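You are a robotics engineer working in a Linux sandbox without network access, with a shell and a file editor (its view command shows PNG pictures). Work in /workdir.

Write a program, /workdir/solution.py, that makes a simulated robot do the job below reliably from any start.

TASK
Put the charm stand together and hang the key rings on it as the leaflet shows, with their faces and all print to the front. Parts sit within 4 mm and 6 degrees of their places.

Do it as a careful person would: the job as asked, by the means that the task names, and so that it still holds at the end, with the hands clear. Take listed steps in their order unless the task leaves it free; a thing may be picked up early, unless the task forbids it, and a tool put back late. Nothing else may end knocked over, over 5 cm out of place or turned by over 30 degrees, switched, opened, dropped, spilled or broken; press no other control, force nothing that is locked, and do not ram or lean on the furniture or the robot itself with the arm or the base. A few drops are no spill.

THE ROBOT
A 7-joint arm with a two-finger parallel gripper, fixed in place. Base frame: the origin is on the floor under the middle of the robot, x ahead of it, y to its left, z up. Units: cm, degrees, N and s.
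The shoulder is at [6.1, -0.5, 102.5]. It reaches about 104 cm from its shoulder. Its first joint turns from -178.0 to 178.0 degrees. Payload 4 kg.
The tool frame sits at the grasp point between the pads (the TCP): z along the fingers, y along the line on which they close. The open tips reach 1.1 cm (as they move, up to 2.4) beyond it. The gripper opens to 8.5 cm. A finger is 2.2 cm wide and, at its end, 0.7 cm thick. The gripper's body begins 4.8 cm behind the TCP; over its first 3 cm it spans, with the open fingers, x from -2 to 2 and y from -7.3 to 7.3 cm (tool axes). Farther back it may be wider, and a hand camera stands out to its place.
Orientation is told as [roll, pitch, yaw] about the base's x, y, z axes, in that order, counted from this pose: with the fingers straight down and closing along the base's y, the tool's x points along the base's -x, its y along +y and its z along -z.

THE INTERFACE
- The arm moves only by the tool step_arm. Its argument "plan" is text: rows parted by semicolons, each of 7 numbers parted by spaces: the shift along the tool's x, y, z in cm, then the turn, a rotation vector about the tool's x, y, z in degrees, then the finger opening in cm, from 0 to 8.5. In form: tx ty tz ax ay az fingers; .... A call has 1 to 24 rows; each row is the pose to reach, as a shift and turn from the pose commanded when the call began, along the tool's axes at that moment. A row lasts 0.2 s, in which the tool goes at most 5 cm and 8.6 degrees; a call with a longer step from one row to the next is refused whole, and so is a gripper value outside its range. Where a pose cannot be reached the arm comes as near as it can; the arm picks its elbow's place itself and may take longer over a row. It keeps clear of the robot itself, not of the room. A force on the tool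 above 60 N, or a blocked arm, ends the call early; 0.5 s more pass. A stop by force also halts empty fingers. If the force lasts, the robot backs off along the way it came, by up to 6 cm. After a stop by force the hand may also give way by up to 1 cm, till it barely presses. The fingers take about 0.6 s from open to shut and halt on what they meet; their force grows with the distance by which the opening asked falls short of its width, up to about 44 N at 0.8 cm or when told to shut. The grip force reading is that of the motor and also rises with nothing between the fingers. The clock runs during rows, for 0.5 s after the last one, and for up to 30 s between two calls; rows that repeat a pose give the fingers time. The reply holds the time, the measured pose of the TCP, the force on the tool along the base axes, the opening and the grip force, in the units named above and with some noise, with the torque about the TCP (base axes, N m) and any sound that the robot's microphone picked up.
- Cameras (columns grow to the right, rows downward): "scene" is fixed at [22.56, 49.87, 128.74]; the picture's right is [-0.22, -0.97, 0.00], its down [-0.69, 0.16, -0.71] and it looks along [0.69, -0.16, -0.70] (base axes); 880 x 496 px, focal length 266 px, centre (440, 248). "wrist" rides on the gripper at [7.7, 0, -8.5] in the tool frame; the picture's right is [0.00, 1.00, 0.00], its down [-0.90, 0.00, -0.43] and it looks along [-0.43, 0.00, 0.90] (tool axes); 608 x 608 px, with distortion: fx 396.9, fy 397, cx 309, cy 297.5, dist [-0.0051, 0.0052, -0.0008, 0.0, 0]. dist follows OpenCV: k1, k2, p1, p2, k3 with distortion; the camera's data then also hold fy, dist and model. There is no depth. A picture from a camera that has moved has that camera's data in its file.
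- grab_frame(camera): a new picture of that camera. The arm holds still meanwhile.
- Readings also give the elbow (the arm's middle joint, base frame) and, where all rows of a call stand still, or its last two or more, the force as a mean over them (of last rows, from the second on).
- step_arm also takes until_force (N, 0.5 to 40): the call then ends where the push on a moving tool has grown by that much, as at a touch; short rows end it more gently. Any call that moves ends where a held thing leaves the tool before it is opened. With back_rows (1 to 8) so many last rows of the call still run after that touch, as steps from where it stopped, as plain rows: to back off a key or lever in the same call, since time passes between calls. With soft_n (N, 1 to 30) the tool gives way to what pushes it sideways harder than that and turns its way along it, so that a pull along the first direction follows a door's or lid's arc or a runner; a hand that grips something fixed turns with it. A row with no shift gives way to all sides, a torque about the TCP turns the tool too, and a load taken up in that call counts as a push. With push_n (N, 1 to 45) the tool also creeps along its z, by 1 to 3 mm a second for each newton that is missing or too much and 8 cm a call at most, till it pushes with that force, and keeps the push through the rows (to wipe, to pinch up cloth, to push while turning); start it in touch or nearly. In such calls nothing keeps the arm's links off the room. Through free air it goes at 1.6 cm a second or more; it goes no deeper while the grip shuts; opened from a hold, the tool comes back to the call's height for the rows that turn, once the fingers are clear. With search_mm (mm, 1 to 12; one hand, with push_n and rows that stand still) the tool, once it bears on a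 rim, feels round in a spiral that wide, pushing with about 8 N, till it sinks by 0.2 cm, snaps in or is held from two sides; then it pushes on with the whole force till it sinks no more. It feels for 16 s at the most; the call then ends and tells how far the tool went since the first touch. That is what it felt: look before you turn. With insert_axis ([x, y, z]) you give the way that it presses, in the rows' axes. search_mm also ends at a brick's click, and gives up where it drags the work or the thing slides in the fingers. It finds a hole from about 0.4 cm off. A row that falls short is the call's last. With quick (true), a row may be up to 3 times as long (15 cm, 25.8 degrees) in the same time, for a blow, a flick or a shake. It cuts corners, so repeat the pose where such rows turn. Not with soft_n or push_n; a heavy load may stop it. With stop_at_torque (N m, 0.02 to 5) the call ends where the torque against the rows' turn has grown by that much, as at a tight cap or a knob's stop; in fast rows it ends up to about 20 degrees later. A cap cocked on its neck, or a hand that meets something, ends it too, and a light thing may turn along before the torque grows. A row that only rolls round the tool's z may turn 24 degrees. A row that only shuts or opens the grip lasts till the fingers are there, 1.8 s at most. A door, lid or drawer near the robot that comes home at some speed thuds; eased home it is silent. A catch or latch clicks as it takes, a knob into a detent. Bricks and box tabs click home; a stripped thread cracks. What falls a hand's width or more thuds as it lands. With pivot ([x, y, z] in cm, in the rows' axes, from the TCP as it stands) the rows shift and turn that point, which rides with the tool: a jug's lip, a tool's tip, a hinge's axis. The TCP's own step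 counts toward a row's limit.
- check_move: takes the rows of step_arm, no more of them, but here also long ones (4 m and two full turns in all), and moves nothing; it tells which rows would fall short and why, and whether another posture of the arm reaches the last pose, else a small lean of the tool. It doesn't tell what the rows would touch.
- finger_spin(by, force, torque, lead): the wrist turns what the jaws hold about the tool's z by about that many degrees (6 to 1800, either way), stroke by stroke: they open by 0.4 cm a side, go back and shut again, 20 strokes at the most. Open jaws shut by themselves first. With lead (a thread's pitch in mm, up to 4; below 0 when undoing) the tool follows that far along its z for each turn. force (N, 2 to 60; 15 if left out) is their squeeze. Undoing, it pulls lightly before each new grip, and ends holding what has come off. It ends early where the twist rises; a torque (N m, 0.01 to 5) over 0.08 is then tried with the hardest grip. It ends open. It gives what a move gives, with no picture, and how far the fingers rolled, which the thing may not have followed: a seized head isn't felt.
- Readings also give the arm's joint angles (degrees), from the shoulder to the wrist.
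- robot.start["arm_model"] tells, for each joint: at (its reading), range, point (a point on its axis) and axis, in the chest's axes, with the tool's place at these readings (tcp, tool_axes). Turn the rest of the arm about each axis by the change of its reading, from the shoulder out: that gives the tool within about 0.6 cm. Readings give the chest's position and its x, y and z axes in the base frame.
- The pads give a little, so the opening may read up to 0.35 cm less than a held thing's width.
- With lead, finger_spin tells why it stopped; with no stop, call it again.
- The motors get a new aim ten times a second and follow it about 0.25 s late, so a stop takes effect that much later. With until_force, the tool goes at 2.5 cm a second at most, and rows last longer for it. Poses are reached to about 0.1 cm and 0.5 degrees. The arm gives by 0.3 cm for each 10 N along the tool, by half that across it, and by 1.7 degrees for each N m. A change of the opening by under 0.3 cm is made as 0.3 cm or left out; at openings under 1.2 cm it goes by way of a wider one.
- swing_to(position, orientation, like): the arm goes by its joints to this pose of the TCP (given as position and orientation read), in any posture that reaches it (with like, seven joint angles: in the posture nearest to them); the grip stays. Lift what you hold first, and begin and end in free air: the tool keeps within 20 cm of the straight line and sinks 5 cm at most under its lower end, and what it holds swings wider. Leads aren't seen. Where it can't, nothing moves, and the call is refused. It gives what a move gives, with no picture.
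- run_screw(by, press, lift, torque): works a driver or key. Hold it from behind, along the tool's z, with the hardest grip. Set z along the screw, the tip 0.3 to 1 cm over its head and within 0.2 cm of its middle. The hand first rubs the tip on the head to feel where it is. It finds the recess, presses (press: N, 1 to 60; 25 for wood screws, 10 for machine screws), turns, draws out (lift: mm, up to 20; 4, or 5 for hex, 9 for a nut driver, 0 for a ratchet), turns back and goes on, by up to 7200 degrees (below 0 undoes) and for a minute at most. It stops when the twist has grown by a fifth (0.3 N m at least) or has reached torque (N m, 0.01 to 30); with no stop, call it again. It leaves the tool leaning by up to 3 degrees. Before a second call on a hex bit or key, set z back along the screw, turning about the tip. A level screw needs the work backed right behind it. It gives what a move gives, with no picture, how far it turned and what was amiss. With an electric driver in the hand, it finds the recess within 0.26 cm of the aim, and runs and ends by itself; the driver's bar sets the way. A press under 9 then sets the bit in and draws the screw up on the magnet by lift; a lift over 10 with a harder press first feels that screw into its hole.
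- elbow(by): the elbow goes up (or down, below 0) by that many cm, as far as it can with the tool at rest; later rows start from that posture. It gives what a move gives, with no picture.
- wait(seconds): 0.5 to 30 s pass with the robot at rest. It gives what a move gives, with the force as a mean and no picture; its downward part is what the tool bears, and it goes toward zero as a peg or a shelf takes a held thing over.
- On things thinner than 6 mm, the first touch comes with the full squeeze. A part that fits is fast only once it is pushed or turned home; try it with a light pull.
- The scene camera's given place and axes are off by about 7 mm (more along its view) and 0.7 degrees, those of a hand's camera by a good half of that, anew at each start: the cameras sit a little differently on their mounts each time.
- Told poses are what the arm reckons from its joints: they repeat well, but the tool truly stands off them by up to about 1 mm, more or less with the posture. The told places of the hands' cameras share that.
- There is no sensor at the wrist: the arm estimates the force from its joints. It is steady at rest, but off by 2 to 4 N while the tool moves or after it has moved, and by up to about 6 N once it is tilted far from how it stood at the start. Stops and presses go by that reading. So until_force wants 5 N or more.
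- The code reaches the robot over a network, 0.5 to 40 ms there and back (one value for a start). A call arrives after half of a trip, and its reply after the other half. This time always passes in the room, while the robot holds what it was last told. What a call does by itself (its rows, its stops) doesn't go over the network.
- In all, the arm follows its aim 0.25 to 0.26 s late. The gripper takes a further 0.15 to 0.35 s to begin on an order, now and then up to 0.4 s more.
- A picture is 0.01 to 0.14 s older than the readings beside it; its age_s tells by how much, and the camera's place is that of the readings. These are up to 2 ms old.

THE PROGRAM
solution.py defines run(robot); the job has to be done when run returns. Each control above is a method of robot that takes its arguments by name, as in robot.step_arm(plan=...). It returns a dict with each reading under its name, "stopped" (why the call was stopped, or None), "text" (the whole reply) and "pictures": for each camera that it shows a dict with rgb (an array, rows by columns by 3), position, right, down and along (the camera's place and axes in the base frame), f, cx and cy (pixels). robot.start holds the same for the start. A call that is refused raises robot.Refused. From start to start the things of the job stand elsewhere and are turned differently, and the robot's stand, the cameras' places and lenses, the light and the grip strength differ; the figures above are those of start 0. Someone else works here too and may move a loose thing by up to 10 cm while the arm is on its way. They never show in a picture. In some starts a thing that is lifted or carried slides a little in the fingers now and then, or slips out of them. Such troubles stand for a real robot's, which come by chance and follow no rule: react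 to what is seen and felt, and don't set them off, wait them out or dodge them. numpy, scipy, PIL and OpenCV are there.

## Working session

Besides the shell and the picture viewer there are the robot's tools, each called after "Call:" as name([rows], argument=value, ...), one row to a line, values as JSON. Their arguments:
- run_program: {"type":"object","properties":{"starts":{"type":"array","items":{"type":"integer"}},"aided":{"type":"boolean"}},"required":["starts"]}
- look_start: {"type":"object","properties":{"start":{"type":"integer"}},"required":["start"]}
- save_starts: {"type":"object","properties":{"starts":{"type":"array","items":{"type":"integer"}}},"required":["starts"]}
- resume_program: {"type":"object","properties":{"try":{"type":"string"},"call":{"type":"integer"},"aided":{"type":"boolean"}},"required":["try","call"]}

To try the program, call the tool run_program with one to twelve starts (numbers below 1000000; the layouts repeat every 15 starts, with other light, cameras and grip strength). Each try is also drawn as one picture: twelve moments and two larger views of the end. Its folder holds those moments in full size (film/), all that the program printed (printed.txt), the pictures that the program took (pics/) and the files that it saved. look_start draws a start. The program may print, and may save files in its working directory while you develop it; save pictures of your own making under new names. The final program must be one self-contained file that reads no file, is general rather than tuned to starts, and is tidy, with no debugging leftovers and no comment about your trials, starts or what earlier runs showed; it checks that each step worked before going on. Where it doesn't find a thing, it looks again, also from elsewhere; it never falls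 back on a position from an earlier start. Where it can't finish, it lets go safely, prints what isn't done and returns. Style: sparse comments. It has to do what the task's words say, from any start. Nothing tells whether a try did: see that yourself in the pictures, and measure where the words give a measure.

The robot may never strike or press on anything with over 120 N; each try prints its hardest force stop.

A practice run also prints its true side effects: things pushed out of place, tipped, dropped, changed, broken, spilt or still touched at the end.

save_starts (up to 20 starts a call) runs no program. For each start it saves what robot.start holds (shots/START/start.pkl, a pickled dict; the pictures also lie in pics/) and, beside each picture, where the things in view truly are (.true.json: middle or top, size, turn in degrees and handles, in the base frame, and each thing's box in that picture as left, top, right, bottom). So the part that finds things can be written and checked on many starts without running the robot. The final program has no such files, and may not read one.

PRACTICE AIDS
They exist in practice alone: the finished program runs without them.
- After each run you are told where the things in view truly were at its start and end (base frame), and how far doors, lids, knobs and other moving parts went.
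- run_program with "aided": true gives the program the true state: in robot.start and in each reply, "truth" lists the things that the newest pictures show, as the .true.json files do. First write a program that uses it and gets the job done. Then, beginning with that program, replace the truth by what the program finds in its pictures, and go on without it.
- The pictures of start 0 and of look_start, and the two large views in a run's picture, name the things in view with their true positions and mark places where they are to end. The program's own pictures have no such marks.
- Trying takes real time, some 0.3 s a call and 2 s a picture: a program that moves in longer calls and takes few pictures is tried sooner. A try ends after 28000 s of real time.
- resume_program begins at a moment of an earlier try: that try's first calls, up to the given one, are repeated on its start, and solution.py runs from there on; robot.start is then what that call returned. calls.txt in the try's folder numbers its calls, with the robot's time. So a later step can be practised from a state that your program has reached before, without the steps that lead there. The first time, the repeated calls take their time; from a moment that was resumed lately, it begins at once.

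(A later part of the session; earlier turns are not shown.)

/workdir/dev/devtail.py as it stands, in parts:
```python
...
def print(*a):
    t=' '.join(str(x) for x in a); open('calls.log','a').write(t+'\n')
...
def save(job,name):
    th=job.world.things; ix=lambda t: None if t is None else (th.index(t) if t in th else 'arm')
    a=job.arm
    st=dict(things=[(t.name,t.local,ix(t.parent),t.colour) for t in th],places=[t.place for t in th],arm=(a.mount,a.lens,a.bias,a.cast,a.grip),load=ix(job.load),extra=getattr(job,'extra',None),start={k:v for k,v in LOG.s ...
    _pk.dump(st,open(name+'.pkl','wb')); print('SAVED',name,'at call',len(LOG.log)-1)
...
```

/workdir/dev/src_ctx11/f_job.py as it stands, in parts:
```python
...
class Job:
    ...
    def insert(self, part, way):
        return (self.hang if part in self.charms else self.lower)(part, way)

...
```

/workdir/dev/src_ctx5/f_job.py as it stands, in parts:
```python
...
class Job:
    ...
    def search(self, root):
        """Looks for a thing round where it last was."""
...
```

```bash
cd /workdir; sed -n 1950,2260p solution.py
```

```text
    def limber(self, waypoints, enough=1.0):
        """Changes the arm's posture, high above the table, if the waypoints ahead ask for it."""
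        arm, perch, options = self.arm, self.perch(), []

        def ahead(T):
            return [T, *self.route(T, waypoints[0], self.load), *waypoints]

        path = ahead(arm.T)
        now = self.ease(arm.q, path) if arm.reaches(path_poses(path, 3)) else -0.3
        for hub in (perch, raised(frame(perch[:3, 3], waypoints[0][:3, :3]), 0)):
            if max([now] + [1.5 * option[0] for option in options]) < enough and reach_margin(hub) > 0:
                path, postures = ahead(hub), arm.chain.postures(hub)
                options += [(self.ease(q, path) - 0.15 * (q[5] < 0), hub, kind) for kind, q in enumerate(postures)]
        options = sorted([option for option in options if option[0] > now + 0.1], key=lambda option: -option[0])
        for _, hub, kind in options[:5]:
            self.rise()
            if arm.repose(hub, kind) and arm.reaches(path_poses(ahead(arm.T), 3)):
                return

    def travel(self, goal, *then):
        self.limber([goal, *then], 0.15)
        if not self.arm.move(*self.route(self.arm.T, goal, self.load), rest=3):
            raise Trouble('the arm was stopped on its way')

    # ---- the base

    def turn_base(self):
        """Slides the base round till its front is towards the robot and all its places can be reached."""
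        for _ in range(6):
            slides = Slides(self.base.T, self.world.solids([self.base]))
            goals = list(slides.goals(6))
            worth = [np.minimum(self.prospects(slides.frame(goal)), 0.6).sum() - 0.05 * i for i, goal in enumerate(goals)]
            legs = slides.legs(goals[np.argmax(worth)]) if goals else []
            if not legs or (abs(wrap(yaw_of(self.base.T) - yaw_of(legs[-1][1][-1]))) < 25
                            and np.minimum(self.prospects(self.base.T), 0.6).sum() > max(worth) - 0.1):
                return
            self.slide(*legs[0])

    def slide(self, grasp, path):
        arm, base = self.arm, self.base
        arm.grip = WALL_OPENING
        hover = shift(z=5) @ grasp
        self.limber([path[0] @ hover] + [T @ grasp for T in path] + [path[-1] @ hover])
        self.travel(base.T @ hover)
        self.look(base)
        entry = shift(np.sign(grasp[0, 3]) * ((WALL_OPENING - WALL) / 2 - 0.13)) @ grasp
        arm.move(base.T @ shift(z=WALL_DEPTH + 0.8) @ entry, step=2)
        self.look(base)
        arm.move(base.T @ shift(z=WALL_DEPTH + 0.5) @ entry)
        arm.move(base.T @ entry, step=0.4, until_force=10)
        if gap(base.T, arm.T @ inv(entry))[2] < 0.3:
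            arm.fingers(0)
            arm.picture()
            if abs(arm.width - WALL) < 0.4 and norm(gap(path[0], base.T)[:3]) < 1:
                arm.move(*[T @ grasp for T in path[1:]], step=1.0, angle=3)
                base.local = arm.T @ inv(grasp)
            arm.fingers(WALL + 0.4)
        arm.move(shift(z=5) @ arm.T, step=1.5)
        self.look(base)

    # ---- the parts

    def grip(self, part, way):
        arm, planned = self.arm, part.T
        arm.grip = way.opening
        part.missed.append(way.take)
        self.travel(part.T @ way.standoff, *way.taking(part.T))
        view = self.look(part.root)
        if norm(gap(planned, part.T)[:3]) > 1:
            part.missed.pop()
            raise Trouble('the %s has moved' % part.name)
        standoff, _, take, _ = way.taking(part.T)
        arm.move(standoff, take, step=1.5, until_force=12)
        reached = span([arm.T, take])[-1] < 0.8
        if reached:
            arm.fingers(0)
        if not reached or abs(arm.width - way.width) > 0.45:
            arm.fingers(way.opening)
            arm.move(standoff, step=1.5)
            if part.parent is None or not self.examine(part, [view, arm.picture()]):
                self.lose(part)
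            raise Trouble('the %s was not gripped' % part.name)
        d = gap(np.eye(4), inv(arm.T) @ part.T @ way.take)
        self.home = part.T
        part.parent, part.local, part.place, part.missed = arm, nudge(d * (1, 0, 1, 0, 1, 0)) @ inv(way.grasp), None, []
        self.load, self.held, self.way, arm.span = part, part.local, way, arm.width

    def take(self, part, way, site, laying=False):
        taking, setting, self.laying = way.taking(part.T), way.setting(site.T), laying
        self.limber([*taking, *self.route(taking[-1], setting[0], part, way.grasp), *setting])
        self.grip(part, way)
        self.lift()

    def lift(self):
        arm, part = self.arm, self.load
        goal = part.T[2, 3] + 3.5
        for _ in range(3):
            if goal - part.T[2, 3] > 0.5:
                arm.move(shift(z=goal - part.T[2, 3]) @ arm.T, step=1.0, until_force=25)
                self.look_at_load(arm.picture())

    def holding(self, T, site=None):
        """The tool's frame that brings the load to T in the frame of a site, by default the base."""
        return (site or self.base).T @ T @ inv(self.load.local)

    def sight(self):
        self.look_at_load(self.look(self.base))

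    def lower(self, part, way):
        """Lowers the part into its seat; where it catches, it is rocked about under a light pressure."""
        arm, place = self.arm, way.path[-1]

        def above(T):
            return gap(self.base.T @ T, part.T)[2]

        if above(way.path[2]) > -0.5:
            arm.move(self.holding(way.path[2]), step=0.7, until_force=8)
        for T in [T for T in way.path[3:-1] if above(T) > -0.5] + [shift(z=-0.4) @ place]:
            sways, last = way.sways, np.inf
            while not arm.move(self.holding(T), step=0.4, angle=2, until_force=7, free=False):
                stuck, last = above(T) > last - 0.4, above(T)
                if above(place) < (way.doubt if stuck else 0.35):
                    return True
                sways = sways[1:] if stuck else way.sways
                if not sways:
                    return False
                arm.rows([self.holding(shift(z=last - 0.15) @ T @ nudge(d)) for d in sways[0]], free=False)
        return True

    def hang(self, part, way):
        return all(self.arm.move(self.holding(T), step=0.8, until_force=8) for T in way.path[2:])

    def insert(self, part, way):
        return (self.hang if part in self.charms else self.lower)(part, way)

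    def deliver(self, part, way):
        arm = self.arm
        self.travel(*map(self.holding, way.path))
        self.sight()
        for _ in range(3):
            arm.move(self.holding(way.path[1]), step=1.0)
            self.sight()
            if self.insert(part, way):
                return
        arm.move(self.holding(way.path[1]), step=1.0)
        raise Trouble('the %s does not go in' % part.name)

    def release(self, parent, local):
        arm, part = self.arm, self.load
        part.parent, part.local, self.load, arm.span = parent, local, None, 0
        arm.fingers(self.way.release)
        arm.move(arm.T @ shift(z=-STANDOFF), step=1.5)

    def lay_anew(self, part, way, site, lying):
        """Lays a fallen part down where, and so that, it is better to take."""
        arm = self.arm
        way.release = way.opening
        self.take(part, way, site, laying=True)
        self.travel(*[self.holding(T, site) for T in way.path])
        self.look_at_load(arm.picture())
        arm.move(*[self.holding(T, site) for T in way.path[1:3]], step=1.0, until_force=10)
        arm.move(self.holding(way.path[-1], site), step=0.5, until_force=6)
        self.release(site, lying)
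        self.lose(part)
        self.locate(part)

    def fetch(self, parts, place):
        """Takes one of the parts, a fallen one first, in a way that suits the place."""
        for _ in range(5):
            free = [p for p in parts if p.place is None and p.known]
            if not free:
                raise Trouble('there is no %s for it' % parts[0].name)
            standing = self.standing(free)
            merit, part, way = self.best_way([p for p in free if p.fallen] or standing, place)
            if part.fallen and merit < SCANT:
                site = self.base if part in self.panels + self.boards else self.panel_block
                rest_merit, rest_way, lying = self.best_rest(part, site)
                if rest_merit > (SCANT if standing else max(merit, BRUSH)):
                    self.lay_anew(part, rest_way, site, lying)
                    continue
                if standing:
                    merit, part, way = self.best_way(standing, place)
            if merit < (BRUSH if part.fallen else 3 * BRUSH):
                if part.fallen:
                    self.lose(part)
                raise Trouble('the %s is where the hand cannot take it' % part.name)
            self.take(part, way, self.base)
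            for other in free:
                if other.fallen and other is not part:
                    self.lose(other)
            return
        raise Trouble('the %s does not come to lie right' % parts[0].name)

    def assemble(self, parts, place):
        """One step of the leaflet."""
        part = next((p for p in parts if p.place is place), None)
        again = part is not None
        if again:
            _, part, way = self.best_way([part], place)
            self.grip(part, way)
            self.insert(part, way)
        else:
            if self.load is None:
                self.fetch(parts, place)
            part = self.load
            self.deliver(part, self.way)
        part.place, part.fallen = place, False
        self.release(self.base, place)
        self.check(part, self.look(self.base))
        if not (part.hung or part.seated(0.7 if again else 0.4)):
            raise Trouble('the %s is not quite in its place' % part.name)

    def check(self, part, view):
        """Finds how a part sits in its place, if need be with a second look."""
        if not self.examine(part, [view]):
            self.travel(self.viewpoint(part))
            if not self.examine(part, [self.look(self.base)]):
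                self.lose(part)
                raise Trouble('the %s is not in its place' % part.name)

    def viewpoint(self, part):
        p = carry(part.place, part.shape.middle)
        return self.base.T @ aim_eye(np.array([0.5 * p[0], -22, 0.7 * p[2] + 20]), 90, 62)

    def straighten(self, charm, place):
        """Two finger tips astride the peg push the ring along it to its place, which also squares it."""
        arm, depth = self.arm, -0.08
        if not charm.hung:
            self.assemble([charm], place)
        for _ in range(7):
            arm.grip = FORK
            self.travel(self.base.T @ place @ shift(y=-3.5) @ RING_PUSH)
            self.check(charm, self.look(self.base))
            _, y, _, _, _, twist = misfit(charm.shape, place, charm.local)
            if abs(y + 0.05) < 0.23 and abs(twist) < 3.3:
                return
            depth = max(depth + 0.08, y + 0.15)
            if depth > 0.35:
                self.assemble([charm], place)
                depth = -0.08
                continue
            stops = [self.base.T @ place @ shift(y=y) @ RING_PUSH for y in (-1.3, depth, depth - 0.6)]
            arm.move(stops[0], step=1.0, until_force=8)
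            arm.move(stops[1], step=0.2, until_force=8)
            arm.move(stops[2], step=0.2, rest=0)
        raise Trouble('the %s does not hang square' % charm.name)

    # ---- the whole

    def let_go(self):
        """Sets the load down where it came from or, failing that, on what lies below."""
        arm, part = self.arm, self.load
        if part is None:
            return
        with contextlib.suppress(Trouble):
            self.travel(shift(z=4) @ self.home @ inv(part.local))
        with contextlib.suppress(Trouble):
            arm.move(shift(z=TABLE - carry(part.T, part.shape.outline)[:, 2].min()) @ arm.T, step=0.6, until_force=6)
        self.release(None, part.T)
        self.lose(part, self.home)

    def persist(self, step, *args):
        """Does a step; where it goes wrong, looks for what is lost and tries again. False if it stays undone."""
        arm = self.arm
        for attempt in range(7):
            try:
                self.seek()
                step(*args)
                return True
            except (Trouble, arm.robot.Refused) as trouble:
                print('Trouble: %s.' % trouble)
            if arm.slipped:
                part, self.load, arm.span = self.load, None, 0
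                self.lose(part, self.home)
                arm.move(arm.T @ shift(z=-5), shift(z=5) @ arm.T @ shift(z=-5), step=1.5, until_force=15)
            elif attempt in (3, 6) or self.laying:
                self.let_go()
        return False

    def build(self):
        self.survey()
        self.persist(self.turn_base)
        for parts, place in self.steps():
            if not self.persist(self.assemble, parts, place) and parts[0].shape in (PANEL, RAIL):
                return
            row = [c for c in self.charms if c.place is not None and c.place[2, 3] == place[2, 3]]
            for charm in sorted(row, key=lambda c: c.place[0, 3]) if len(row) == len(PEGS) else ():
                self.persist(self.straighten, charm, charm.place)

    def report(self):
        undone = [parts[0].name for parts, place in self.steps()
                  if not any(p.place is place and p.seated(0.5) for p in parts)]
        print('Not in place: ' + ', '.join(undone) if undone else 'The stand is built and the key rings are hung.')


def run(robot):
    job = Job(robot)
    for stage in (job.build, job.let_go, job.rise):
        try:
            stage()
        except Exception as trouble:
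            print('Stopped: %s.' % trouble)
    job.report()
```

```bash
cd /workdir; python3 -m pyflakes solution.py 2>&1 | head; python3 - <<'E'
import re,ast,collections
s=open('solution.py').read()
t=ast.parse(s)
names=collections.Counter(re.findall(r'[A-Za-z_][A-Za-z_0-9]*',s))
print([n for n,c in names.items() if c==1 and re.search(r'(def |class |self\.|^)'+n+r'\b *(\(|=|,|:)',s,re.M)])
# unused locals
for f in ast.walk(t):
    if isinstance(f,ast.FunctionDef):
        st={n.id for n in ast.walk(f) if isinstance(n,ast.Name) and isinstance(n.ctx,ast.Store)}|{a.arg for a in f.args.args}
        ld={n.id for n in ast.walk(f) if isinstance(n,ast.Name) and isinstance(n.ctx,ast.Load)}
        u=st-ld-{'_','self'}
        if u: print(f.name,u)
print(max(map(len,s.split('\n'))), sum(len(l)>120 for l in s.split('\n')))
E
grep -n "doubt\|\.cast" solution.py | head -20; grep -n "debug" dev/src/*.py | wc -l; head -30 dev/m1.py
```

```text
python3.13: No module named pyflakes
['on_level', 'force', 'scenery']
prospects {'way'}
hang {'part'}
130 18
427:        self.cast = np.ones(3, np.float32)
572:        self.doubt = np.sqrt(np.diag(np.linalg.inv(H)))
637:    h, s, v = cv2.split(cv2.cvtColor(view.smooth / 255 / view.cast, cv2.COLOR_RGB2HSV))
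1052:        self.mount, self.lens, self.bias, self.cast = np.eye(4), None, np.eye(4), np.ones(3, np.float32)
1152:        view.cast = self.cast
1334:        self.doubt = 1.15 if sways is BOARD_SWAYS else 0.35
2071:                if above(place) < (way.doubt if stuck else 0.35):
24
import sys,pickle,glob,json,time
sys.path.insert(0,'/workdir/dev')
for _f in sorted(glob.glob('/workdir/dev/src/*.py'),key=lambda f:f.split('/')[-1].replace('2_','z').replace('3_','zz')): exec(compile(open(_f).read(),_f,'exec'))
np.set_printoptions(suppress=True,linewidth=200)
from PIL import Image
def load(run,i,mount=None): return View(pickle.load(open(f'/workdir/runs/{run}/v{i}.pkl','rb'))['pictures']['wrist'],np.eye(4),8.5,mount)
def edge_offsets(items,shape,reach=2.5):
    rows={}
    for v,T,others in items:
        i,found,n,w,_=find_edges(v,shape,T,reach,others)
        if not len(i): continue
        f=lambda d:((v.project(carry(T,shape.P[i]+d))-found)*n).sum(1)
        r=f(0); J=np.stack([(f(e*1e-3)-r)*1e3 for e in np.eye(3)],1)
        for k,e in enumerate(shape.edge[i]): rows.setdefault(e,[]).append((*J[k],r[k],w[k]))
    for e in sorted(rows):
        a=np.array(rows[e]); J,r,w0=a[:,:3],a[:,3],a[:,4]; d=np.zeros(3)
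        if w0.sum()<3: continue
        for s in (2,1,.7,.5,.5):
            w=w0/(1+((r+J@d)/s)**2)**2; H=J.T@(J*w[:,None])+np.eye(3)*30; d=-np.linalg.solve(H,J.T@(w*r))
        P=shape.P[shape.edge==e]; sd=np.sqrt(np.diag(np.linalg.inv(H)))
        print(e,'mid',P.mean(0).round(2),'dir',shape.T[shape.edge==e][0].round(1),'->',(P.mean(0)+d).round(3),'sd',sd.round(2),int(w.sum()))
def draw(v,items,scale=2,crop=None,found=False):
    im=cv2.resize(v.rgb,None,fx=scale,fy=scale,interpolation=cv2.INTER_CUBIC)
    for shape,T,*o in items:
        i,fo,n,w,_=find_edges(v,shape,T,2.5,o[0] if o else ())
        uv=v.project(carry(T,shape.P[i]))
        for p,q,ww in zip(uv,fo,w):
            p=(p+.5)*scale-.5
            cv2.circle(im,(int(round(p[0])),int(round(p[1]))),1 if scale>1.4 else 0,(0,255,0) if ww>0 else (255,0,255),-1)
    if crop is not None:
```

Call:
run_program(starts=[175,176,177,178,179,180,181,182,183,184,185,186])

```text
start 175: the program ran to its end; ended at 677 s after 455 calls; force stops 0; side effects: none; picture: runs/037_start175/film.png
truly, at the start (base frame, cm): slotted stand base middle [66.3, 41.8, 75.2], turned 166.0 degrees; stepped side panel middle [82.4, 21.9, 85.4], turned -77.0 degrees; stepped side panel middle [84.1, 14.5, 85.4], turned -77.0 degrees; peg rail middle [44.3, 49.8, 76.1], turned 43.0 degrees; peg rail middle [40.3, 54.2, 76.1], turned 43.0 degrees; header sign middle [35.3, 59.5, 78.4], turned 43.0 degrees; price tag middle [73.0, 7.7, 76.5], turned -62.0 degrees; pink clay dish middle [67.0, 0.7, 75.1], turned -153.0 degrees; green clay dish middle [76.8, -6.2, 75.1], turned 99.0 degrees; orange cat key ring middle [44.2, 24.4, 77.3], turned -47.0 degrees; green cat key ring middle [56.9, 10.8,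 77.3], turned -47.0 degrees; orange cat key ring middle [48.4, 19.9, 77.3], turned -47.0 degrees; green cat key ring middle [52.7, 15.3, 77.3], turned -47.0 degrees; blue bear key ring middle [52.8, 24.0, 77.3], turned -47.0 degrees; yellow bear key ring middle [57.0, 19.4, 77.3], turned -47.0 degrees; blue bear key ring middle [61.3, 14.9, 77.3], turned -47.0 degrees
truly, at the end (base frame, cm): slotted stand base middle [61.7, 40.2, 75.2], turned -12.0 degrees; stepped side panel middle [73.3, 40.7, 85.4], turned -12.0 degrees; stepped side panel middle [51.4, 45.5, 85.4], turned -12.0 degrees; peg rail middle [62.2, 42.8, 95.1], turned -12.0 degrees; peg rail middle [61.4, 38.9, 86.3], turned -12.0 degrees; header sign middle [63.1, 46.7, 97.5], turned -12.0 degrees; price tag middle [60.3, 33.8, 77.5], turned -12.0 degrees; pink clay dish middle [54.4, 36.2, 77.0], turned -105.0 degrees; green clay dish middle [66.6, 33.6, 77.0], turned 146.0 degrees; orange cat key ring middle [63.7, 38.0, 84.4], turned -13.0 degrees; green cat key ring middle [68.6, 36.9, 84.4], turned -13.0 degrees; orange cat key ring middle [53.9, 40.1, 84.4], turned -15.0 degrees; green cat key ring middle [58.8, 39.2, 84.4], turned -13.0 degrees; blue bear key ring middle [54.8, 44.1, 93.2], turned -14.0 degrees; yellow bear key ring middle [59.8, 42.9, 93.2], turned -16.0 degrees; blue bear key ring middle [64.6, 42.0, 93.2], turned -13.0 degrees
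The stand is built and the key rings are hung.

start 176: the program ran to its end; ended at 690 s after 455 calls; force stops 0; side effects: none; picture: runs/037_start176/film.png
truly, at the start (base frame, cm): slotted stand base middle [62.3, 33.5, 75.2], turned 133.0 degrees; stepped side panel middle [86.0, 31.2, 85.4], turned -48.0 degrees; stepped side panel middle [91.0, 25.6, 85.4], turned -48.0 degrees; peg rail middle [39.9, 43.2, 76.1], turned 21.0 degrees; peg rail middle [37.7, 48.8, 76.1], turned 21.0 degrees; header sign middle [35.0, 55.7, 78.4], turned 21.0 degrees; price tag middle [78.1, 19.9, 76.5], turned -70.0 degrees; pink clay dish middle [72.9, 8.9, 75.1], turned -91.0 degrees; green clay dish middle [74.6, -7.4, 75.1], turned -120.0 degrees; orange cat key ring middle [45.0, 24.1, 77.3], turned -53.0 degrees; green cat key ring middle [56.2, 9.2, 77.3], turned -53.0 degrees; orange cat key ring middle [48.7, 19.1, 77.3], turned -53.0 degrees; green cat key ring middle [52.5, 14.2, 77.3], turned -53.0 degrees; blue bear key ring middle [53.5, 22.8, 77.3], turned -53.0 degrees; yellow bear key ring middle [57.3, 17.8, 77.3], turned -53.0 degrees; blue bear key ring middle [61.0, 12.9, 77.3], turned -53.0 degrees
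truly, at the end (base frame, cm): slotted stand base middle [66.5, 38.0, 75.2], turned -10.0 degrees; stepped side panel middle [78.1, 39.0, 85.4], turned -10.0 degrees; stepped side panel middle [56.0, 42.9, 85.4], turned -10.0 degrees; peg rail middle [67.0, 40.7, 95.1], turned -10.0 degrees; peg rail middle [66.3, 36.7, 86.3], turned -10.0 degrees; header sign middle [67.6, 44.5, 97.5], turned -10.0 degrees; price tag middle [65.4, 31.5, 77.5], turned -10.0 degrees; pink clay dish middle [59.3, 33.8, 77.1], turned -44.0 degrees; green clay dish middle [71.8, 31.6, 77.0], turned -63.0 degrees; orange cat key ring middle [58.8, 37.7, 84.4], turned -10.0 degrees; green cat key ring middle [63.7, 36.8, 84.4], turned -10.0 degrees; orange cat key ring middle [68.6, 35.9, 84.4], turned -10.0 degrees; green cat key ring middle [73.6, 35.1, 84.4], turned -10.0 degrees; blue bear key ring middle [59.4, 41.5, 93.2], turned -9.0 degrees; yellow bear key ring middle [64.5, 40.6, 93.2], turned -13.0 degrees; blue bear key ring middle [69.4, 39.8, 93.2], turned -9.0 degrees
The stand is built and the key rings are hung.

start 177: the program ran to its end; ended at 715 s after 454 calls; force stops 0; side effects: none; picture: runs/037_start177/film.png
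truly, at the start (base frame, cm): slotted stand base middle [65.3, 41.8, 75.2], turned -49.0 degrees; stepped side panel middle [74.8, 20.4, 85.4], turned -26.0 degrees; stepped side panel middle [81.6, 17.0, 85.4], turned -26.0 degrees; peg rail middle [46.2, 48.1, 76.1], turned 48.0 degrees; peg rail middle [41.7, 52.2, 76.1], turned 48.0 degrees; header sign middle [36.3, 57.1, 78.4], turned 48.0 degrees; price tag middle [69.3, 9.0, 76.5], turned -6.0 degrees; pink clay dish middle [76.3, -2.1, 75.1], turned -163.0 degrees; green clay dish middle [53.7, 29.6, 75.1], turned 95.0 degrees; orange cat key ring middle [34.2, 24.1, 77.3], turned -37.0 degrees; green cat key ring middle [49.1, 12.9, 77.3], turned -37.0 degrees; orange cat key ring middle [39.2, 20.3, 77.3], turned -37.0 degrees; green cat key ring middle [44.1, 16.6, 77.3], turned -37.0 degrees; blue bear key ring middle [42.8, 25.1, 77.3], turned -37.0 degrees; yellow bear key ring middle [47.7, 21.4, 77.3], turned -37.0 degrees; blue bear key ring middle [52.7, 17.7, 77.3], turned -37.0 degrees
truly, at the end (base frame, cm): slotted stand base middle [62.5, 41.2, 75.2], turned -15.0 degrees; stepped side panel middle [74.2, 41.2, 85.4], turned -15.0 degrees; stepped side panel middle [52.5, 46.9, 85.4], turned -15.0 degrees; peg rail middle [63.2, 43.8, 95.1], turned -15.0 degrees; peg rail middle [62.2, 39.9, 86.3], turned -15.0 degrees; header sign middle [64.2, 47.6, 97.5], turned -15.0 degrees; price tag middle [60.9, 34.8, 77.5], turned -15.0 degrees; pink clay dish middle [55.1, 37.5, 77.0], turned -121.0 degrees; green clay dish middle [67.2, 34.3, 77.0], turned 158.0 degrees; orange cat key ring middle [64.6, 38.8, 84.4], turned -14.0 degrees; green cat key ring middle [59.6, 40.1, 84.4],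 turned -17.0 degrees; orange cat key ring middle [54.9, 41.4, 84.4], turned -18.0 degrees; green cat key ring middle [69.3, 37.5, 84.4], turned -15.0 degrees; blue bear key ring middle [65.6, 42.6, 93.2], turned -18.0 degrees; yellow bear key ring middle [60.6, 44.1, 93.2], turned -18.0 degrees; blue bear key ring middle [55.8, 45.3, 93.2], turned -16.0 degrees
The stand is built and the key rings are hung.

start 178: the program ran to its end; ended at 625 s after 415 calls; force stops 0; side effects: none; picture: runs/037_start178/film.png
truly, at the start (base frame, cm): slotted stand base middle [71.5, 28.0, 75.2], turned -127.0 degrees; stepped side panel middle [75.6, 6.4, 85.4], turned -42.0 degrees; stepped side panel middle [81.2, 1.3, 85.4], turned -42.0 degrees; peg rail middle [48.4, 34.0, 76.1], turned 51.0 degrees; peg rail middle [43.8, 37.8, 76.1], turned 51.0 degrees; header sign middle [38.1, 42.4, 78.4], turned 51.0 degrees; price tag middle [70.0, -8.8, 76.5], turned -51.0 degrees; pink clay dish middle [73.8, -18.7, 75.1], turned -19.0 degrees; green clay dish middle [89.3, -4.4, 75.1], turned 52.0 degrees; orange cat key ring middle [41.0, 12.5, 77.3], turned -43.0 degrees; green cat key ring middle [54.6, -0.2, 77.3], turned -43.0 degrees; orange cat key ring middle [45.6, 8.2, 77.3], turned -43.0 degrees; green cat key ring middle [50.1, 4.0, 77.3], turned -43.0 degrees; blue bear key ring middle [49.7, 12.6, 77.3], turned -43.0 degrees; yellow bear key ring middle [54.2, 8.4, 77.3], turned -43.0 degrees; blue bear key ring middle [58.7, 4.1, 77.3], turned -43.0 degrees
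truly, at the end (base frame, cm): slotted stand base middle [65.3, 26.2, 75.2], turned -33.0 degrees; stepped side panel middle [76.4, 22.6, 85.4], turned -33.0 degrees; stepped side panel middle [57.6, 34.7, 85.4], turned -33.0 degrees; peg rail middle [66.8, 28.4, 95.1], turned -33.0 degrees; peg rail middle [64.6, 25.1, 86.3], turned -33.0 degrees; header sign middle [68.9, 31.7, 97.5], turned -33.0 degrees; price tag middle [61.8, 20.6, 77.5], turned -33.0 degrees; pink clay dish middle [57.1, 25.0, 77.0], turned 8.0 degrees; green clay dish middle [67.7, 18.2, 77.0], turned 79.0 degrees; orange cat key ring middle [66.5, 23.4, 84.4], turned -32.0 degrees; green cat key ring middle [70.6, 20.5, 84.4], turned -32.0 degrees; orange cat key ring middle [58.1, 28.8, 84.4], turned -33.0 degrees; green cat key ring middle [62.3, 26.2, 84.4], turned -34.0 degrees; blue bear key ring middle [68.7, 26.8, 93.2], turned -33.0 degrees; yellow bear key ring middle [64.5, 29.5, 93.2], turned -33.0 degrees; blue bear key ring middle [60.2, 32.2, 93.2], turned -34.0 degrees
The stand is built and the key rings are hung.

start 179: the program ran to its end; ended at 682 s after 458 calls; force stops 0; side effects: none; picture: runs/037_start179/film.png
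truly, at the start (base frame, cm): slotted stand base middle [61.3, 37.9, 75.2], turned 60.0 degrees; stepped side panel middle [76.7, 20.1, 85.4], turned -49.0 degrees; stepped side panel middle [81.7, 14.4, 85.4], turned -49.0 degrees; peg rail middle [34.8, 38.4, 76.1], turned 32.0 degrees; peg rail middle [31.6, 43.5, 76.1], turned 32.0 degrees; header sign middle [27.8, 49.8, 78.4], turned 32.0 degrees; price tag middle [65.7, 7.5, 76.5], turned -20.0 degrees; pink clay dish middle [82.1, 3.6, 75.1], turned 70.0 degrees; green clay dish middle [68.1, -8.3, 75.1], turned -157.0 degrees; orange cat key ring middle [39.8, 20.5, 77.3], turned -42.0 degrees; green cat key ring middle [53.6, 8.0, 77.3], turned -42.0 degrees; orange cat key ring middle [44.4, 16.3, 77.3], turned -42.0 degrees; green cat key ring middle [49.0, 12.2, 77.3], turned -42.0 degrees; blue bear key ring middle [48.4, 20.8, 77.3], turned -42.0 degrees; yellow bear key ring middle [53.0, 16.6, 77.3], turned -42.0 degrees; blue bear key ring middle [57.6, 12.4, 77.3], turned -42.0 degrees
truly, at the end (base frame, cm): slotted stand base middle [62.6, 38.5, 75.2], turned -14.0 degrees; stepped side panel middle [74.2, 38.7, 85.4], turned -14.0 degrees; stepped side panel middle [52.5, 44.1, 85.4], turned -14.0 degrees; peg rail middle [63.2, 41.1, 95.1], turned -14.0 degrees; peg rail middle [62.3, 37.2, 86.3], turned -14.0 degrees; header sign middle [64.2, 44.9, 97.5], turned -14.0 degrees; price tag middle [61.0, 32.1, 77.5], turned -13.0 degrees; pink clay dish middle [55.3, 34.7, 77.0], turned 116.0 degrees; green clay dish middle [67.4, 31.7, 77.0], turned -114.0 degrees; orange cat key ring middle [64.5, 36.3, 84.4], turned -14.0 degrees; green cat key ring middle [59.7, 37.5, 84.4], turned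 -13.0 degrees; orange cat key ring middle [54.8, 38.7, 84.4], turned -14.0 degrees; green cat key ring middle [69.4, 35.0, 84.4], turned -15.0 degrees; blue bear key ring middle [65.4, 39.9, 93.2], turned -14.0 degrees; yellow bear key ring middle [60.8, 41.3, 93.2], turned -16.0 degrees; blue bear key ring middle [55.8, 42.5, 93.2], turned -14.0 degrees
Trouble: the base is not where it was.
Trouble: the rail is not quite in its place.
The stand is built and the key rings are hung.

start 180: the program ran to its end; ended at 575 s after 394 calls; force stops 0; side effects: none; picture: runs/037_start180/film.png
truly, at the start (base frame, cm): slotted stand base middle [64.3, 31.9, 75.2], turned -32.0 degrees; stepped side panel middle [84.2, 20.0, 85.4], turned -74.0 degrees; stepped side panel middle [86.2, 12.7, 85.4], turned -74.0 degrees; peg rail middle [43.1, 41.3, 76.1], turned 41.0 degrees; peg rail middle [39.1, 45.9, 76.1], turned 41.0 degrees; header sign middle [34.3, 51.4, 78.4], turned 41.0 degrees; price tag middle [69.1, 5.0, 76.5], turned -45.0 degrees; pink clay dish middle [73.6, -7.9, 75.1], turned -110.0 degrees; green clay dish middle [67.1, -2.8, 75.1], turned 66.0 degrees; orange cat key ring middle [44.4, 19.3, 77.3], turned -44.0 degrees; green cat key ring middle [57.7, 6.3, 77.3], turned -44.0 degrees; orange cat key ring middle [48.9, 14.9, 77.3], turned -44.0 degrees; green cat key ring middle [53.3, 10.6, 77.3], turned -44.0 degrees; blue bear key ring middle [53.1, 19.2, 77.3], turned -44.0 degrees; yellow bear key ring middle [57.5, 14.9, 77.3], turned -44.0 degrees; blue bear key ring middle [61.9, 10.5, 77.3], turned -44.0 degrees
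truly, at the end (base frame, cm): slotted stand base middle [64.4, 32.0, 75.2], turned -32.0 degrees; stepped side panel middle [75.5, 28.7, 85.4], turned -32.0 degrees; stepped side panel middle [56.5, 40.5, 85.4], turned -32.0 degrees; peg rail middle [65.8, 34.3, 95.1], turned -32.0 degrees; peg rail middle [63.7, 30.9, 86.3], turned -32.0 degrees; header sign middle [67.9, 37.7, 97.5], turned -32.0 degrees; price tag middle [61.0, 26.4, 77.5], turned -32.0 degrees; pink clay dish middle [56.3, 30.7, 77.0], turned -82.0 degrees; green clay dish middle [66.8, 24.1, 77.0], turned 94.0 degrees; orange cat key ring middle [65.7, 29.3, 84.4], turned -32.0 degrees; green cat key ring middle [69.9, 26.6, 84.4], turned -32.0 degrees; orange cat key ring middle [57.2, 34.7, 84.4], turned -32.0 degrees; green cat key ring middle [61.5, 32.0, 84.4], turned -32.0 degrees; blue bear key ring middle [59.2, 37.9, 93.2], turned -32.0 degrees; yellow bear key ring middle [63.4, 35.3, 93.2], turned -32.0 degrees; blue bear key ring middle [67.8, 32.7, 93.2], turned -31.0 degrees
The stand is built and the key rings are hung.

start 181: the program ran to its end; ended at 612 s after 398 calls; force stops 0; side effects: none; picture: runs/037_start181/film.png
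truly, at the start (base frame, cm): slotted stand base middle [62.4, 38.4, 75.2], turned 62.0 degrees; stepped side panel middle [73.6, 18.0, 85.4], turned -39.0 degrees; stepped side panel middle [79.6, 13.3, 85.4], turned -39.0 degrees; peg rail middle [32.8, 38.3, 76.1], turned 50.0 degrees; peg rail middle [28.2, 42.1, 76.1], turned 50.0 degrees; header sign middle [22.6, 46.8, 78.4], turned 50.0 degrees; price tag middle [57.2, 9.4, 76.5], turned -31.0 degrees; pink clay dish middle [73.6, 0.7, 75.1], turned -130.0 degrees; green clay dish middle [51.5, -0.5, 75.1], turned 35.0 degrees; orange cat key ring middle [32.0, 21.8, 77.3], turned -27.0 degrees; green cat key ring middle [48.5, 13.3, 77.3], turned -27.0 degrees; orange cat key ring middle [37.5, 19.0, 77.3], turned -27.0 degrees; green cat key ring middle [43.0, 16.1, 77.3], turned -27.0 degrees; blue bear key ring middle [40.3, 24.3, 77.3], turned -27.0 degrees; yellow bear key ring middle [45.8, 21.4, 77.3], turned -27.0 degrees; blue bear key ring middle [51.3, 18.6, 77.3], turned -27.0 degrees
truly, at the end (base frame, cm): slotted stand base middle [61.7, 39.5, 75.2], turned -13.0 degrees; stepped side panel middle [73.3, 40.0, 85.4], turned -13.0 degrees; stepped side panel middle [51.4, 45.0, 85.4], turned -13.0 degrees; peg rail middle [62.3, 42.2, 95.1], turned -13.0 degrees; peg rail middle [61.4, 38.3, 86.3], turned -13.0 degrees; header sign middle [63.2, 46.0, 97.5], turned -13.0 degrees; price tag middle [60.3, 33.1, 77.5], turned -13.0 degrees; pink clay dish middle [54.4, 35.6, 77.0], turned -85.0 degrees; green clay dish middle [66.6, 32.9, 77.0], turned 70.0 degrees; orange cat key ring middle [63.7, 37.3, 84.4], turned -15.0 degrees; green cat key ring middle [58.8, 38.5, 84.4], turned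 -13.0 degrees; orange cat key ring middle [54.1, 39.6, 84.4], turned -12.0 degrees; green cat key ring middle [68.5, 36.1, 84.4], turned -12.0 degrees; blue bear key ring middle [64.7, 41.3, 93.2], turned -13.0 degrees; yellow bear key ring middle [59.7, 42.4, 93.2], turned -16.0 degrees; blue bear key ring middle [54.8, 43.4, 93.2], turned -14.0 degrees
The stand is built and the key rings are hung.

start 182: the program crashed; ended at 100 s after 61 calls; force stops 0; side effects: none; picture: runs/037_start182/film.png
truly, at the start (base frame, cm): slotted stand base middle [66.0, 36.2, 75.2], turned -162.0 degrees; stepped side panel middle [73.7, 17.1, 85.4], turned -44.0 degrees; stepped side panel middle [79.1, 11.8, 85.4], turned -44.0 degrees; peg rail middle [45.9, 48.0, 76.1], turned 42.0 degrees; peg rail middle [41.9, 52.5, 76.1], turned 42.0 degrees; header sign middle [37.0, 58.0, 78.4], turned 42.0 degrees; price tag middle [60.1, 1.7, 76.5], turned -59.0 degrees; pink clay dish middle [92.6, 8.0, 75.1], turned 76.0 degrees; green clay dish middle [81.3, -1.3, 75.1], turned -35.0 degrees; orange cat key ring middle [37.6, 19.2, 77.3], turned -30.0 degrees; green cat key ring middle [53.8, 10.0, 77.3], turned -30.0 degrees; orange cat key ring middle [43.0, 16.2, 77.3], turned -30.0 degrees; green cat key ring middle [48.4, 13.1, 77.3], turned -30.0 degrees; blue bear key ring middle [46.0, 21.4, 77.3], turned -30.0 degrees; yellow bear key ring middle [51.4, 18.3, 77.3], turned -30.0 degrees; blue bear key ring middle [56.8, 15.3, 77.3], turned -30.0 degrees
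truly, at the end (base frame, cm): slotted stand base middle [66.0, 36.2, 75.2], turned -162.0 degrees; stepped side panel middle [73.7, 17.1, 85.4], turned -44.0 degrees; stepped side panel middle [79.1, 11.8, 85.4], turned -44.0 degrees; peg rail middle [45.9, 48.0, 76.1], turned 42.0 degrees; peg rail middle [41.9, 52.5, 76.1], turned 42.0 degrees; header sign middle [37.0, 58.0, 78.4], turned 42.0 degrees; price tag middle [60.1, 1.7, 76.5], turned -59.0 degrees; pink clay dish middle [92.6, 8.0, 75.1], turned 76.0 degrees; green clay dish middle [81.3, -1.3, 75.1], turned -35.0 degrees; orange cat key ring middle [37.6, 19.2, 77.3], turned -30.0 degrees; green cat key ring middle [53.8, 10.0, 77.3], turned -30.0 degrees; orange cat key ring middle [43.0, 16.2, 77.3], turned -30.0 degrees; green cat key ring middle [48.4, 13.1, 77.3], turned -30.0 degrees; blue bear key ring middle [46.0, 21.4, 77.3], turned -30.0 degrees; yellow bear key ring middle [51.4, 18.3, 77.3], turned -30.0 degrees; blue bear key ring middle [56.8, 15.3, 77.3], turned -30.0 degrees
Stopped: these were not found: pink dish.
Traceback (most recent call last):
  File "solution.py", line 2252, in run
    job.report()
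    ~~~~~~~~~~^^
  File "solution.py", line 2240, in report
    undone = [parts[0].name for parts, place in self.steps()
              ~~~~~^^^
IndexError: list index out of range

start 183: the program ran to its end; ended at 708 s after 459 calls; force stops 0; side effects: none; picture: runs/037_start183/film.png
truly, at the start (base frame, cm): slotted stand base middle [56.7, 32.2, 75.2], turned 162.0 degrees; stepped side panel middle [76.2, 17.2, 85.4], turned -43.0 degrees; stepped side panel middle [81.7, 12.0, 85.4], turned -43.0 degrees; peg rail middle [35.5, 42.3, 76.1], turned 41.0 degrees; peg rail middle [31.5, 46.8, 76.1], turned 41.0 degrees; header sign middle [26.7, 52.3, 78.4], turned 41.0 degrees; price tag middle [68.2, 2.9, 76.5], turned -17.0 degrees; pink clay dish middle [58.6, -5.3, 75.1], turned 91.0 degrees; green clay dish middle [76.1, -4.4, 75.1], turned 163.0 degrees; orange cat key ring middle [37.2, 18.7, 77.3], turned -55.0 degrees; green cat key ring middle [47.8, 3.4, 77.3], turned -55.0 degrees; orange cat key ring middle [40.7, 13.6, 77.3], turned -55.0 degrees; green cat key ring middle [44.2, 8.5, 77.3], turned -55.0 degrees; blue bear key ring middle [45.7, 17.0, 77.3], turned -55.0 degrees; yellow bear key ring middle [49.2, 11.9, 77.3], turned -55.0 degrees; blue bear key ring middle [52.7, 6.8, 77.3], turned -55.0 degrees
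truly, at the end (base frame, cm): slotted stand base middle [56.9, 32.3, 75.2], turned -20.0 degrees; stepped side panel middle [68.5, 31.4, 85.4], turned -20.0 degrees; stepped side panel middle [47.4, 39.0, 85.4], turned -20.0 degrees; peg rail middle [57.8, 34.9, 95.1], turned -20.0 degrees; peg rail middle [56.5, 31.1, 86.3], turned -20.0 degrees; header sign middle [59.2, 38.5, 97.5], turned -20.0 degrees; price tag middle [54.8, 26.1, 77.5], turned -20.0 degrees; pink clay dish middle [49.2, 29.4, 77.0], turned 83.0 degrees; green clay dish middle [61.1, 25.1, 77.0], turned -166.0 degrees; orange cat key ring middle [49.2, 33.3, 84.4], turned -17.0 degrees; green cat key ring middle [63.4, 28.2, 84.4], turned -20.0 degrees; orange cat key ring middle [58.8, 29.9, 84.4], turned -18.0 degrees; green cat key ring middle [54.0, 31.5, 84.4], turned -22.0 degrees; blue bear key ring middle [60.0, 33.8, 93.2], turned -19.0 degrees; yellow bear key ring middle [64.8, 31.9, 93.2], turned -23.0 degrees; blue bear key ring middle [50.6, 37.1, 93.2], turned -21.0 degrees
Trouble: the pink dish is not where it was.
The stand is built and the key rings are hung.

start 184: the program ran to its end; ended at 651 s after 436 calls; force stops 0; side effects: none; picture: runs/037_start184/film.png
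truly, at the start (base frame, cm): slotted stand base middle [66.1, 30.3, 75.2], turned 40.0 degrees; stepped side panel middle [81.0, 14.9, 85.4], turned -17.0 degrees; stepped side panel middle [88.2, 12.7, 85.4], turned -17.0 degrees; peg rail middle [42.5, 33.9, 76.1], turned 48.0 degrees; peg rail middle [38.0, 37.9, 76.1], turned 48.0 degrees; header sign middle [32.5, 42.8, 78.4], turned 48.0 degrees; price tag middle [75.6, -2.4, 76.5], turned -77.0 degrees; pink clay dish middle [67.7, 6.2, 75.1], turned -79.0 degrees; green clay dish middle [79.6, -16.0, 75.1], turned 131.0 degrees; orange cat key ring middle [42.6, 11.9, 77.3], turned -47.0 degrees; green cat key ring middle [55.4, -1.6, 77.3], turned -47.0 degrees; orange cat key ring middle [46.9, 7.4, 77.3], turned -47.0 degrees; green cat key ring middle [51.1, 2.9, 77.3], turned -47.0 degrees; blue bear key ring middle [51.2, 11.5, 77.3], turned -47.0 degrees; yellow bear key ring middle [55.5, 7.0, 77.3], turned -47.0 degrees; blue bear key ring middle [59.7, 2.5, 77.3], turned -47.0 degrees
truly, at the end (base frame, cm): slotted stand base middle [66.2, 32.5, 75.2], turned -19.0 degrees; stepped side panel middle [77.8, 31.6, 85.4], turned -19.0 degrees; stepped side panel middle [56.7, 39.0, 85.4], turned -19.0 degrees; peg rail middle [67.1, 35.0, 95.1], turned -19.0 degrees; peg rail middle [65.8, 31.2, 86.3], turned -19.0 degrees; header sign middle [68.4, 38.7, 97.5], turned -19.0 degrees; price tag middle [64.1, 26.2, 77.5], turned -19.0 degrees; pink clay dish middle [58.5, 29.3, 77.0], turned -39.0 degrees; green clay dish middle [70.4, 25.3, 77.0], turned 167.0 degrees; orange cat key ring middle [68.0, 30.1, 84.4], turned -20.0 degrees; green cat key ring middle [72.7, 28.2, 84.4], turned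 -18.0 degrees; orange cat key ring middle [58.5, 33.3, 84.4], turned -20.0 degrees; green cat key ring middle [63.2, 31.7, 84.4], turned -21.0 degrees; blue bear key ring middle [60.0, 37.1, 93.2], turned -21.0 degrees; yellow bear key ring middle [64.6, 35.5, 93.2], turned -21.0 degrees; blue bear key ring middle [69.4, 33.8, 93.2], turned -19.0 degrees
The stand is built and the key rings are hung.

start 185: the program ran to its end; ended at 684 s after 448 calls; force stops 0; side effects: none; picture: runs/037_start185/film.png
truly, at the start (base frame, cm): slotted stand base middle [63.7, 38.6, 75.2], turned -28.0 degrees; stepped side panel middle [82.3, 22.7, 85.4], turned -20.0 degrees; stepped side panel middle [89.4, 20.2, 85.4], turned -20.0 degrees; peg rail middle [40.5, 43.8, 76.1], turned 49.0 degrees; peg rail middle [36.0, 47.8, 76.1], turned 49.0 degrees; header sign middle [30.5, 52.6, 78.4], turned 49.0 degrees; price tag middle [70.6, 15.5, 76.5], turned -58.0 degrees; pink clay dish middle [63.3, 11.8, 75.1], turned -65.0 degrees; green clay dish middle [74.7, -6.3, 75.1], turned 152.0 degrees; orange cat key ring middle [38.2, 30.1, 77.3], turned -49.0 degrees; green cat key ring middle [50.4, 16.1, 77.3], turned -49.0 degrees; orange cat key ring middle [42.2, 25.4, 77.3], turned -49.0 degrees; green cat key ring middle [46.3, 20.7, 77.3], turned -49.0 degrees; blue bear key ring middle [46.8, 29.4, 77.3], turned -49.0 degrees; yellow bear key ring middle [50.8, 24.7, 77.3], turned -49.0 degrees; blue bear key ring middle [54.9, 20.0, 77.3], turned -49.0 degrees
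truly, at the end (base frame, cm): slotted stand base middle [63.5, 38.5, 75.2], turned -14.0 degrees; stepped side panel middle [75.1, 38.8, 85.4], turned -14.0 degrees; stepped side panel middle [53.4, 44.1, 85.4], turned -14.0 degrees; peg rail middle [64.2, 41.2, 95.1], turned -14.0 degrees; peg rail middle [63.2, 37.3, 86.3], turned -14.0 degrees; header sign middle [65.1, 45.0, 97.5], turned -14.0 degrees; price tag middle [62.0, 32.1, 77.5], turned -14.0 degrees; pink clay dish middle [56.1, 34.8, 77.0], turned -23.0 degrees; green clay dish middle [68.3, 31.7, 77.0], turned -146.0 degrees; orange cat key ring middle [55.8, 38.8, 84.4], turned -14.0 degrees; green cat key ring middle [60.6, 37.5, 84.4], turned -15.0 degrees; orange cat key ring middle [65.5, 36.3, 84.4], turned -15.0 degrees; green cat key ring middle [70.4, 35.1, 84.4], turned -14.0 degrees; blue bear key ring middle [66.5, 40.2, 93.2], turned -15.0 degrees; yellow bear key ring middle [61.7, 41.3, 93.2], turned -18.0 degrees; blue bear key ring middle [56.9, 42.5, 93.2], turned -18.0 degrees
Trouble: the rail is not quite in its place.
Trouble: the green dish was not gripped.
Not in place: rail

start 186: the program ran to its end; ended at 692 s after 454 calls; force stops 0; side effects: none; picture: runs/037_start186/film.png
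truly, at the start (base frame, cm): slotted stand base middle [70.3, 33.5, 75.2], turned 53.0 degrees; stepped side panel middle [83.2, 15.2, 85.4], turned -57.0 degrees; stepped side panel middle [87.4, 8.8, 85.4], turned -57.0 degrees; peg rail middle [41.4, 36.5, 76.1], turned 31.0 degrees; peg rail middle [38.3, 41.7, 76.1], turned 31.0 degrees; header sign middle [34.6, 48.0, 78.4], turned 31.0 degrees; price tag middle [72.2, 9.2, 76.5], turned -22.0 degrees; pink clay dish middle [78.0, -12.5, 75.1], turned -81.0 degrees; green clay dish middle [69.6, -4.1, 75.1], turned 40.0 degrees; orange cat key ring middle [44.2, 25.3, 77.3], turned -61.0 degrees; green cat key ring middle [53.2, 9.0, 77.3], turned -61.0 degrees; orange cat key ring middle [47.2, 19.8, 77.3], turned -61.0 degrees; green cat key ring middle [50.2, 14.4, 77.3], turned -61.0 degrees; blue bear key ring middle [52.4, 22.7, 77.3], turned -61.0 degrees; yellow bear key ring middle [55.4, 17.3, 77.3], turned -61.0 degrees; blue bear key ring middle [58.4, 11.9, 77.3], turned -61.0 degrees
truly, at the end (base frame, cm): slotted stand base middle [68.7, 34.4, 75.2], turned -12.0 degrees; stepped side panel middle [80.3, 34.9, 85.4], turned -12.0 degrees; stepped side panel middle [58.4, 39.8, 85.4], turned -12.0 degrees; peg rail middle [69.3, 37.1, 95.1], turned -12.0 degrees; peg rail middle [68.4, 33.2, 86.3], turned -12.0 degrees; header sign middle [70.1, 40.9, 97.5], turned -13.0 degrees; price tag middle [67.3, 28.0, 77.5], turned -12.0 degrees; pink clay dish middle [61.4, 30.5, 77.0], turned -23.0 degrees; green clay dish middle [73.7, 27.8, 77.0], turned 89.0 degrees; orange cat key ring middle [60.9, 34.4, 84.4], turned -13.0 degrees; green cat key ring middle [65.9, 33.4, 84.4], turned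 -13.0 degrees; orange cat key ring middle [70.9, 32.2, 84.4], turned -10.0 degrees; green cat key ring middle [75.6, 31.1, 84.4], turned -12.0 degrees; blue bear key ring middle [71.6, 36.2, 93.2], turned -15.0 degrees; yellow bear key ring middle [76.6, 35.0, 93.2], turned -12.0 degrees; blue bear key ring middle [61.8, 38.3, 93.2], turned -13.0 degrees
Trouble: the pink dish was not gripped.
The stand is built and the key rings are hung.
```

```bash
cd /workdir; ls runs/037_start182 runs/037_start182/pics | head -60; python3 - <<'E'
import sys; sys.path.insert(0,'dev')
from PIL import Image
import glob
fs=sorted(glob.glob('runs/037_start182/pics/*wrist.png'))
print(len(fs))
ims=[Image.open(f).resize((304,304)) for f in fs[:16]]
W=Image.new('RGB',(304*5,304*3))
for i,im in enumerate(ims[-15:]): W.paste(im,((i%5)*304,(i//5)*304))
W.save('pics/a.png')
E
sed -n 30,80p dev/m1.py
```

```text
runs/037_start182:
calls.txt
film
film.png
pics
printed.txt
solution.py

runs/037_start182/pics:
000_scene.json
000_scene.png
000_wrist.json
000_wrist.png
006_wrist.json
006_wrist.png
009_wrist.json
009_wrist.png
013_wrist.json
013_wrist.png
016_wrist.json
016_wrist.png
020_wrist.json
020_wrist.png
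032_wrist.json
032_wrist.png
035_wrist.json
035_wrist.png
039_wrist.json
039_wrist.png
042_wrist.json
042_wrist.png
046_wrist.json
046_wrist.png
051_wrist.json
051_wrist.png
055_wrist.json
055_wrist.png
058_wrist.json
058_wrist.png
062_wrist.json
062_wrist.png
065_wrist.json
065_wrist.png
16
    if crop is not None:
        uv=np.concatenate([v.project(carry(T,s.P)) for s,T,*o in items]); lo=np.clip(uv.min(0)-crop,0,607)*scale; hi=np.clip(uv.max(0)+crop,0,608)*scale
        im=im[int(lo[1]):int(hi[1]),int(lo[0]):int(hi[0])]
    return im
def tile(ims,out='/workdir/pics/a.png',cols=2):
    h=max(i.shape[0] for i in ims); w=max(i.shape[1] for i in ims)
    ims=[np.pad(i,((0,h-i.shape[0]),(0,w-i.shape[1]),(0,0))) for i in ims]
    while len(ims)%cols: ims.append(ims[0]*0)
    Image.fromarray(np.vstack([np.hstack(ims[i:i+cols]) for i in range(0,len(ims),cols)])).save(out)
def small(v,n,label=None):
    im=cv2.resize(getattr(v,'rgb',v),(n,n),interpolation=cv2.INTER_AREA)
    if label is not None: cv2.putText(im,str(label),(3,15),0,.5,(255,255,0))
    return im
def getlog(run): return pickle.load(open(glob.glob(f'/workdir/runs/{run}*/log.pkl')[0],'rb'))
def logviews(run,mount=None,lens=None):
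    L=getlog(run); out={}; last=L[0][2]
    for i,(n,k,r) in enumerate(L):
        if n=='grab_frame' and k['camera']=='wrist':
            v=View(r['pictures']['wrist'],tool_frame(last),last['width'],mount); v.truth=r.get('truth'); out[i]=v
            if lens is not None: v.tool=v.cam@inv(lens); v.remount(mount)
        elif 'position' in r: last=r
    return out
class Dummy:
    def __init__(s,run): s.start=getlog(run)[0][2]
def getjob(run,name):
    j=Job(Dummy(run)); d={}; src=open('/workdir/dev/devtail.py').read(); exec(src[src.index('def restore'):],globals())
    restore(j,pickle.load(open(glob.glob(f'/workdir/runs/{run}*/{name}.pkl')[0],'rb')))
    return j,logviews(run,j.arm.mount,j.arm.lens)
RUNS={0:'005_start0',1:'005_start1/.',14:'007_start14',**{i:f'006_start{i}' for i in range(2,14)}}
RUNS[1]='005_start1'
def truth(i):
    T={}
    for c in ['scene','wrist']:
        for t in json.load(open(f'/workdir/shots/{i}/pics/000_{c}.true.json'))['things']: T[(t['name'],tuple(t['centre']))]=t
    return list(T.values())
def ortho(v,T,U,W,ur,wr,s=40,O=(0,0,0)):
    u=np.arange(ur[0],ur[1],1/s); w=np.arange(wr[1],wr[0],-1/s)
    uv=v.project(carry(T,np.array(O)+u[None,:,None]*U+w[:,None,None]*W)).astype(np.float32)
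    im=cv2.remap(v.rgb,uv[...,0],uv[...,1],cv2.INTER_CUBIC).copy()
    for a in np.arange(np.ceil(ur[0]),ur[1],1):
        for b in np.arange(np.ceil(wr[0]),wr[1],1):
            cv2.circle(im,(int(round((a-ur[0])*s)),int(round((wr[1]-b)*s))),1,(0,255,255),-1)
        cv2.putText(im,'%g'%a,(int((a-ur[0])*s)-5,im.shape[0]-3),0,.35,(0,255,0))
    for b in np.arange(np.ceil(wr[0]),wr[1],1): cv2.putText(im,'%g'%b,(0,int((wr[1]-b)*s)+4),0,.35,(0,255,0))
    return im
def layout(i):
    j=Job(Dummy(RUNS[i]))
    for t,l in zip(j.world.things,pickle.load(open(f'/workdir/dev/world{i}.pkl','rb'))): t.local=l
    for c,k in zip(j.charms,'orange orange green green yellow blue yellow blue'.split()): c.colour=k
    return j
def closest(j,part,balls,poses):
```

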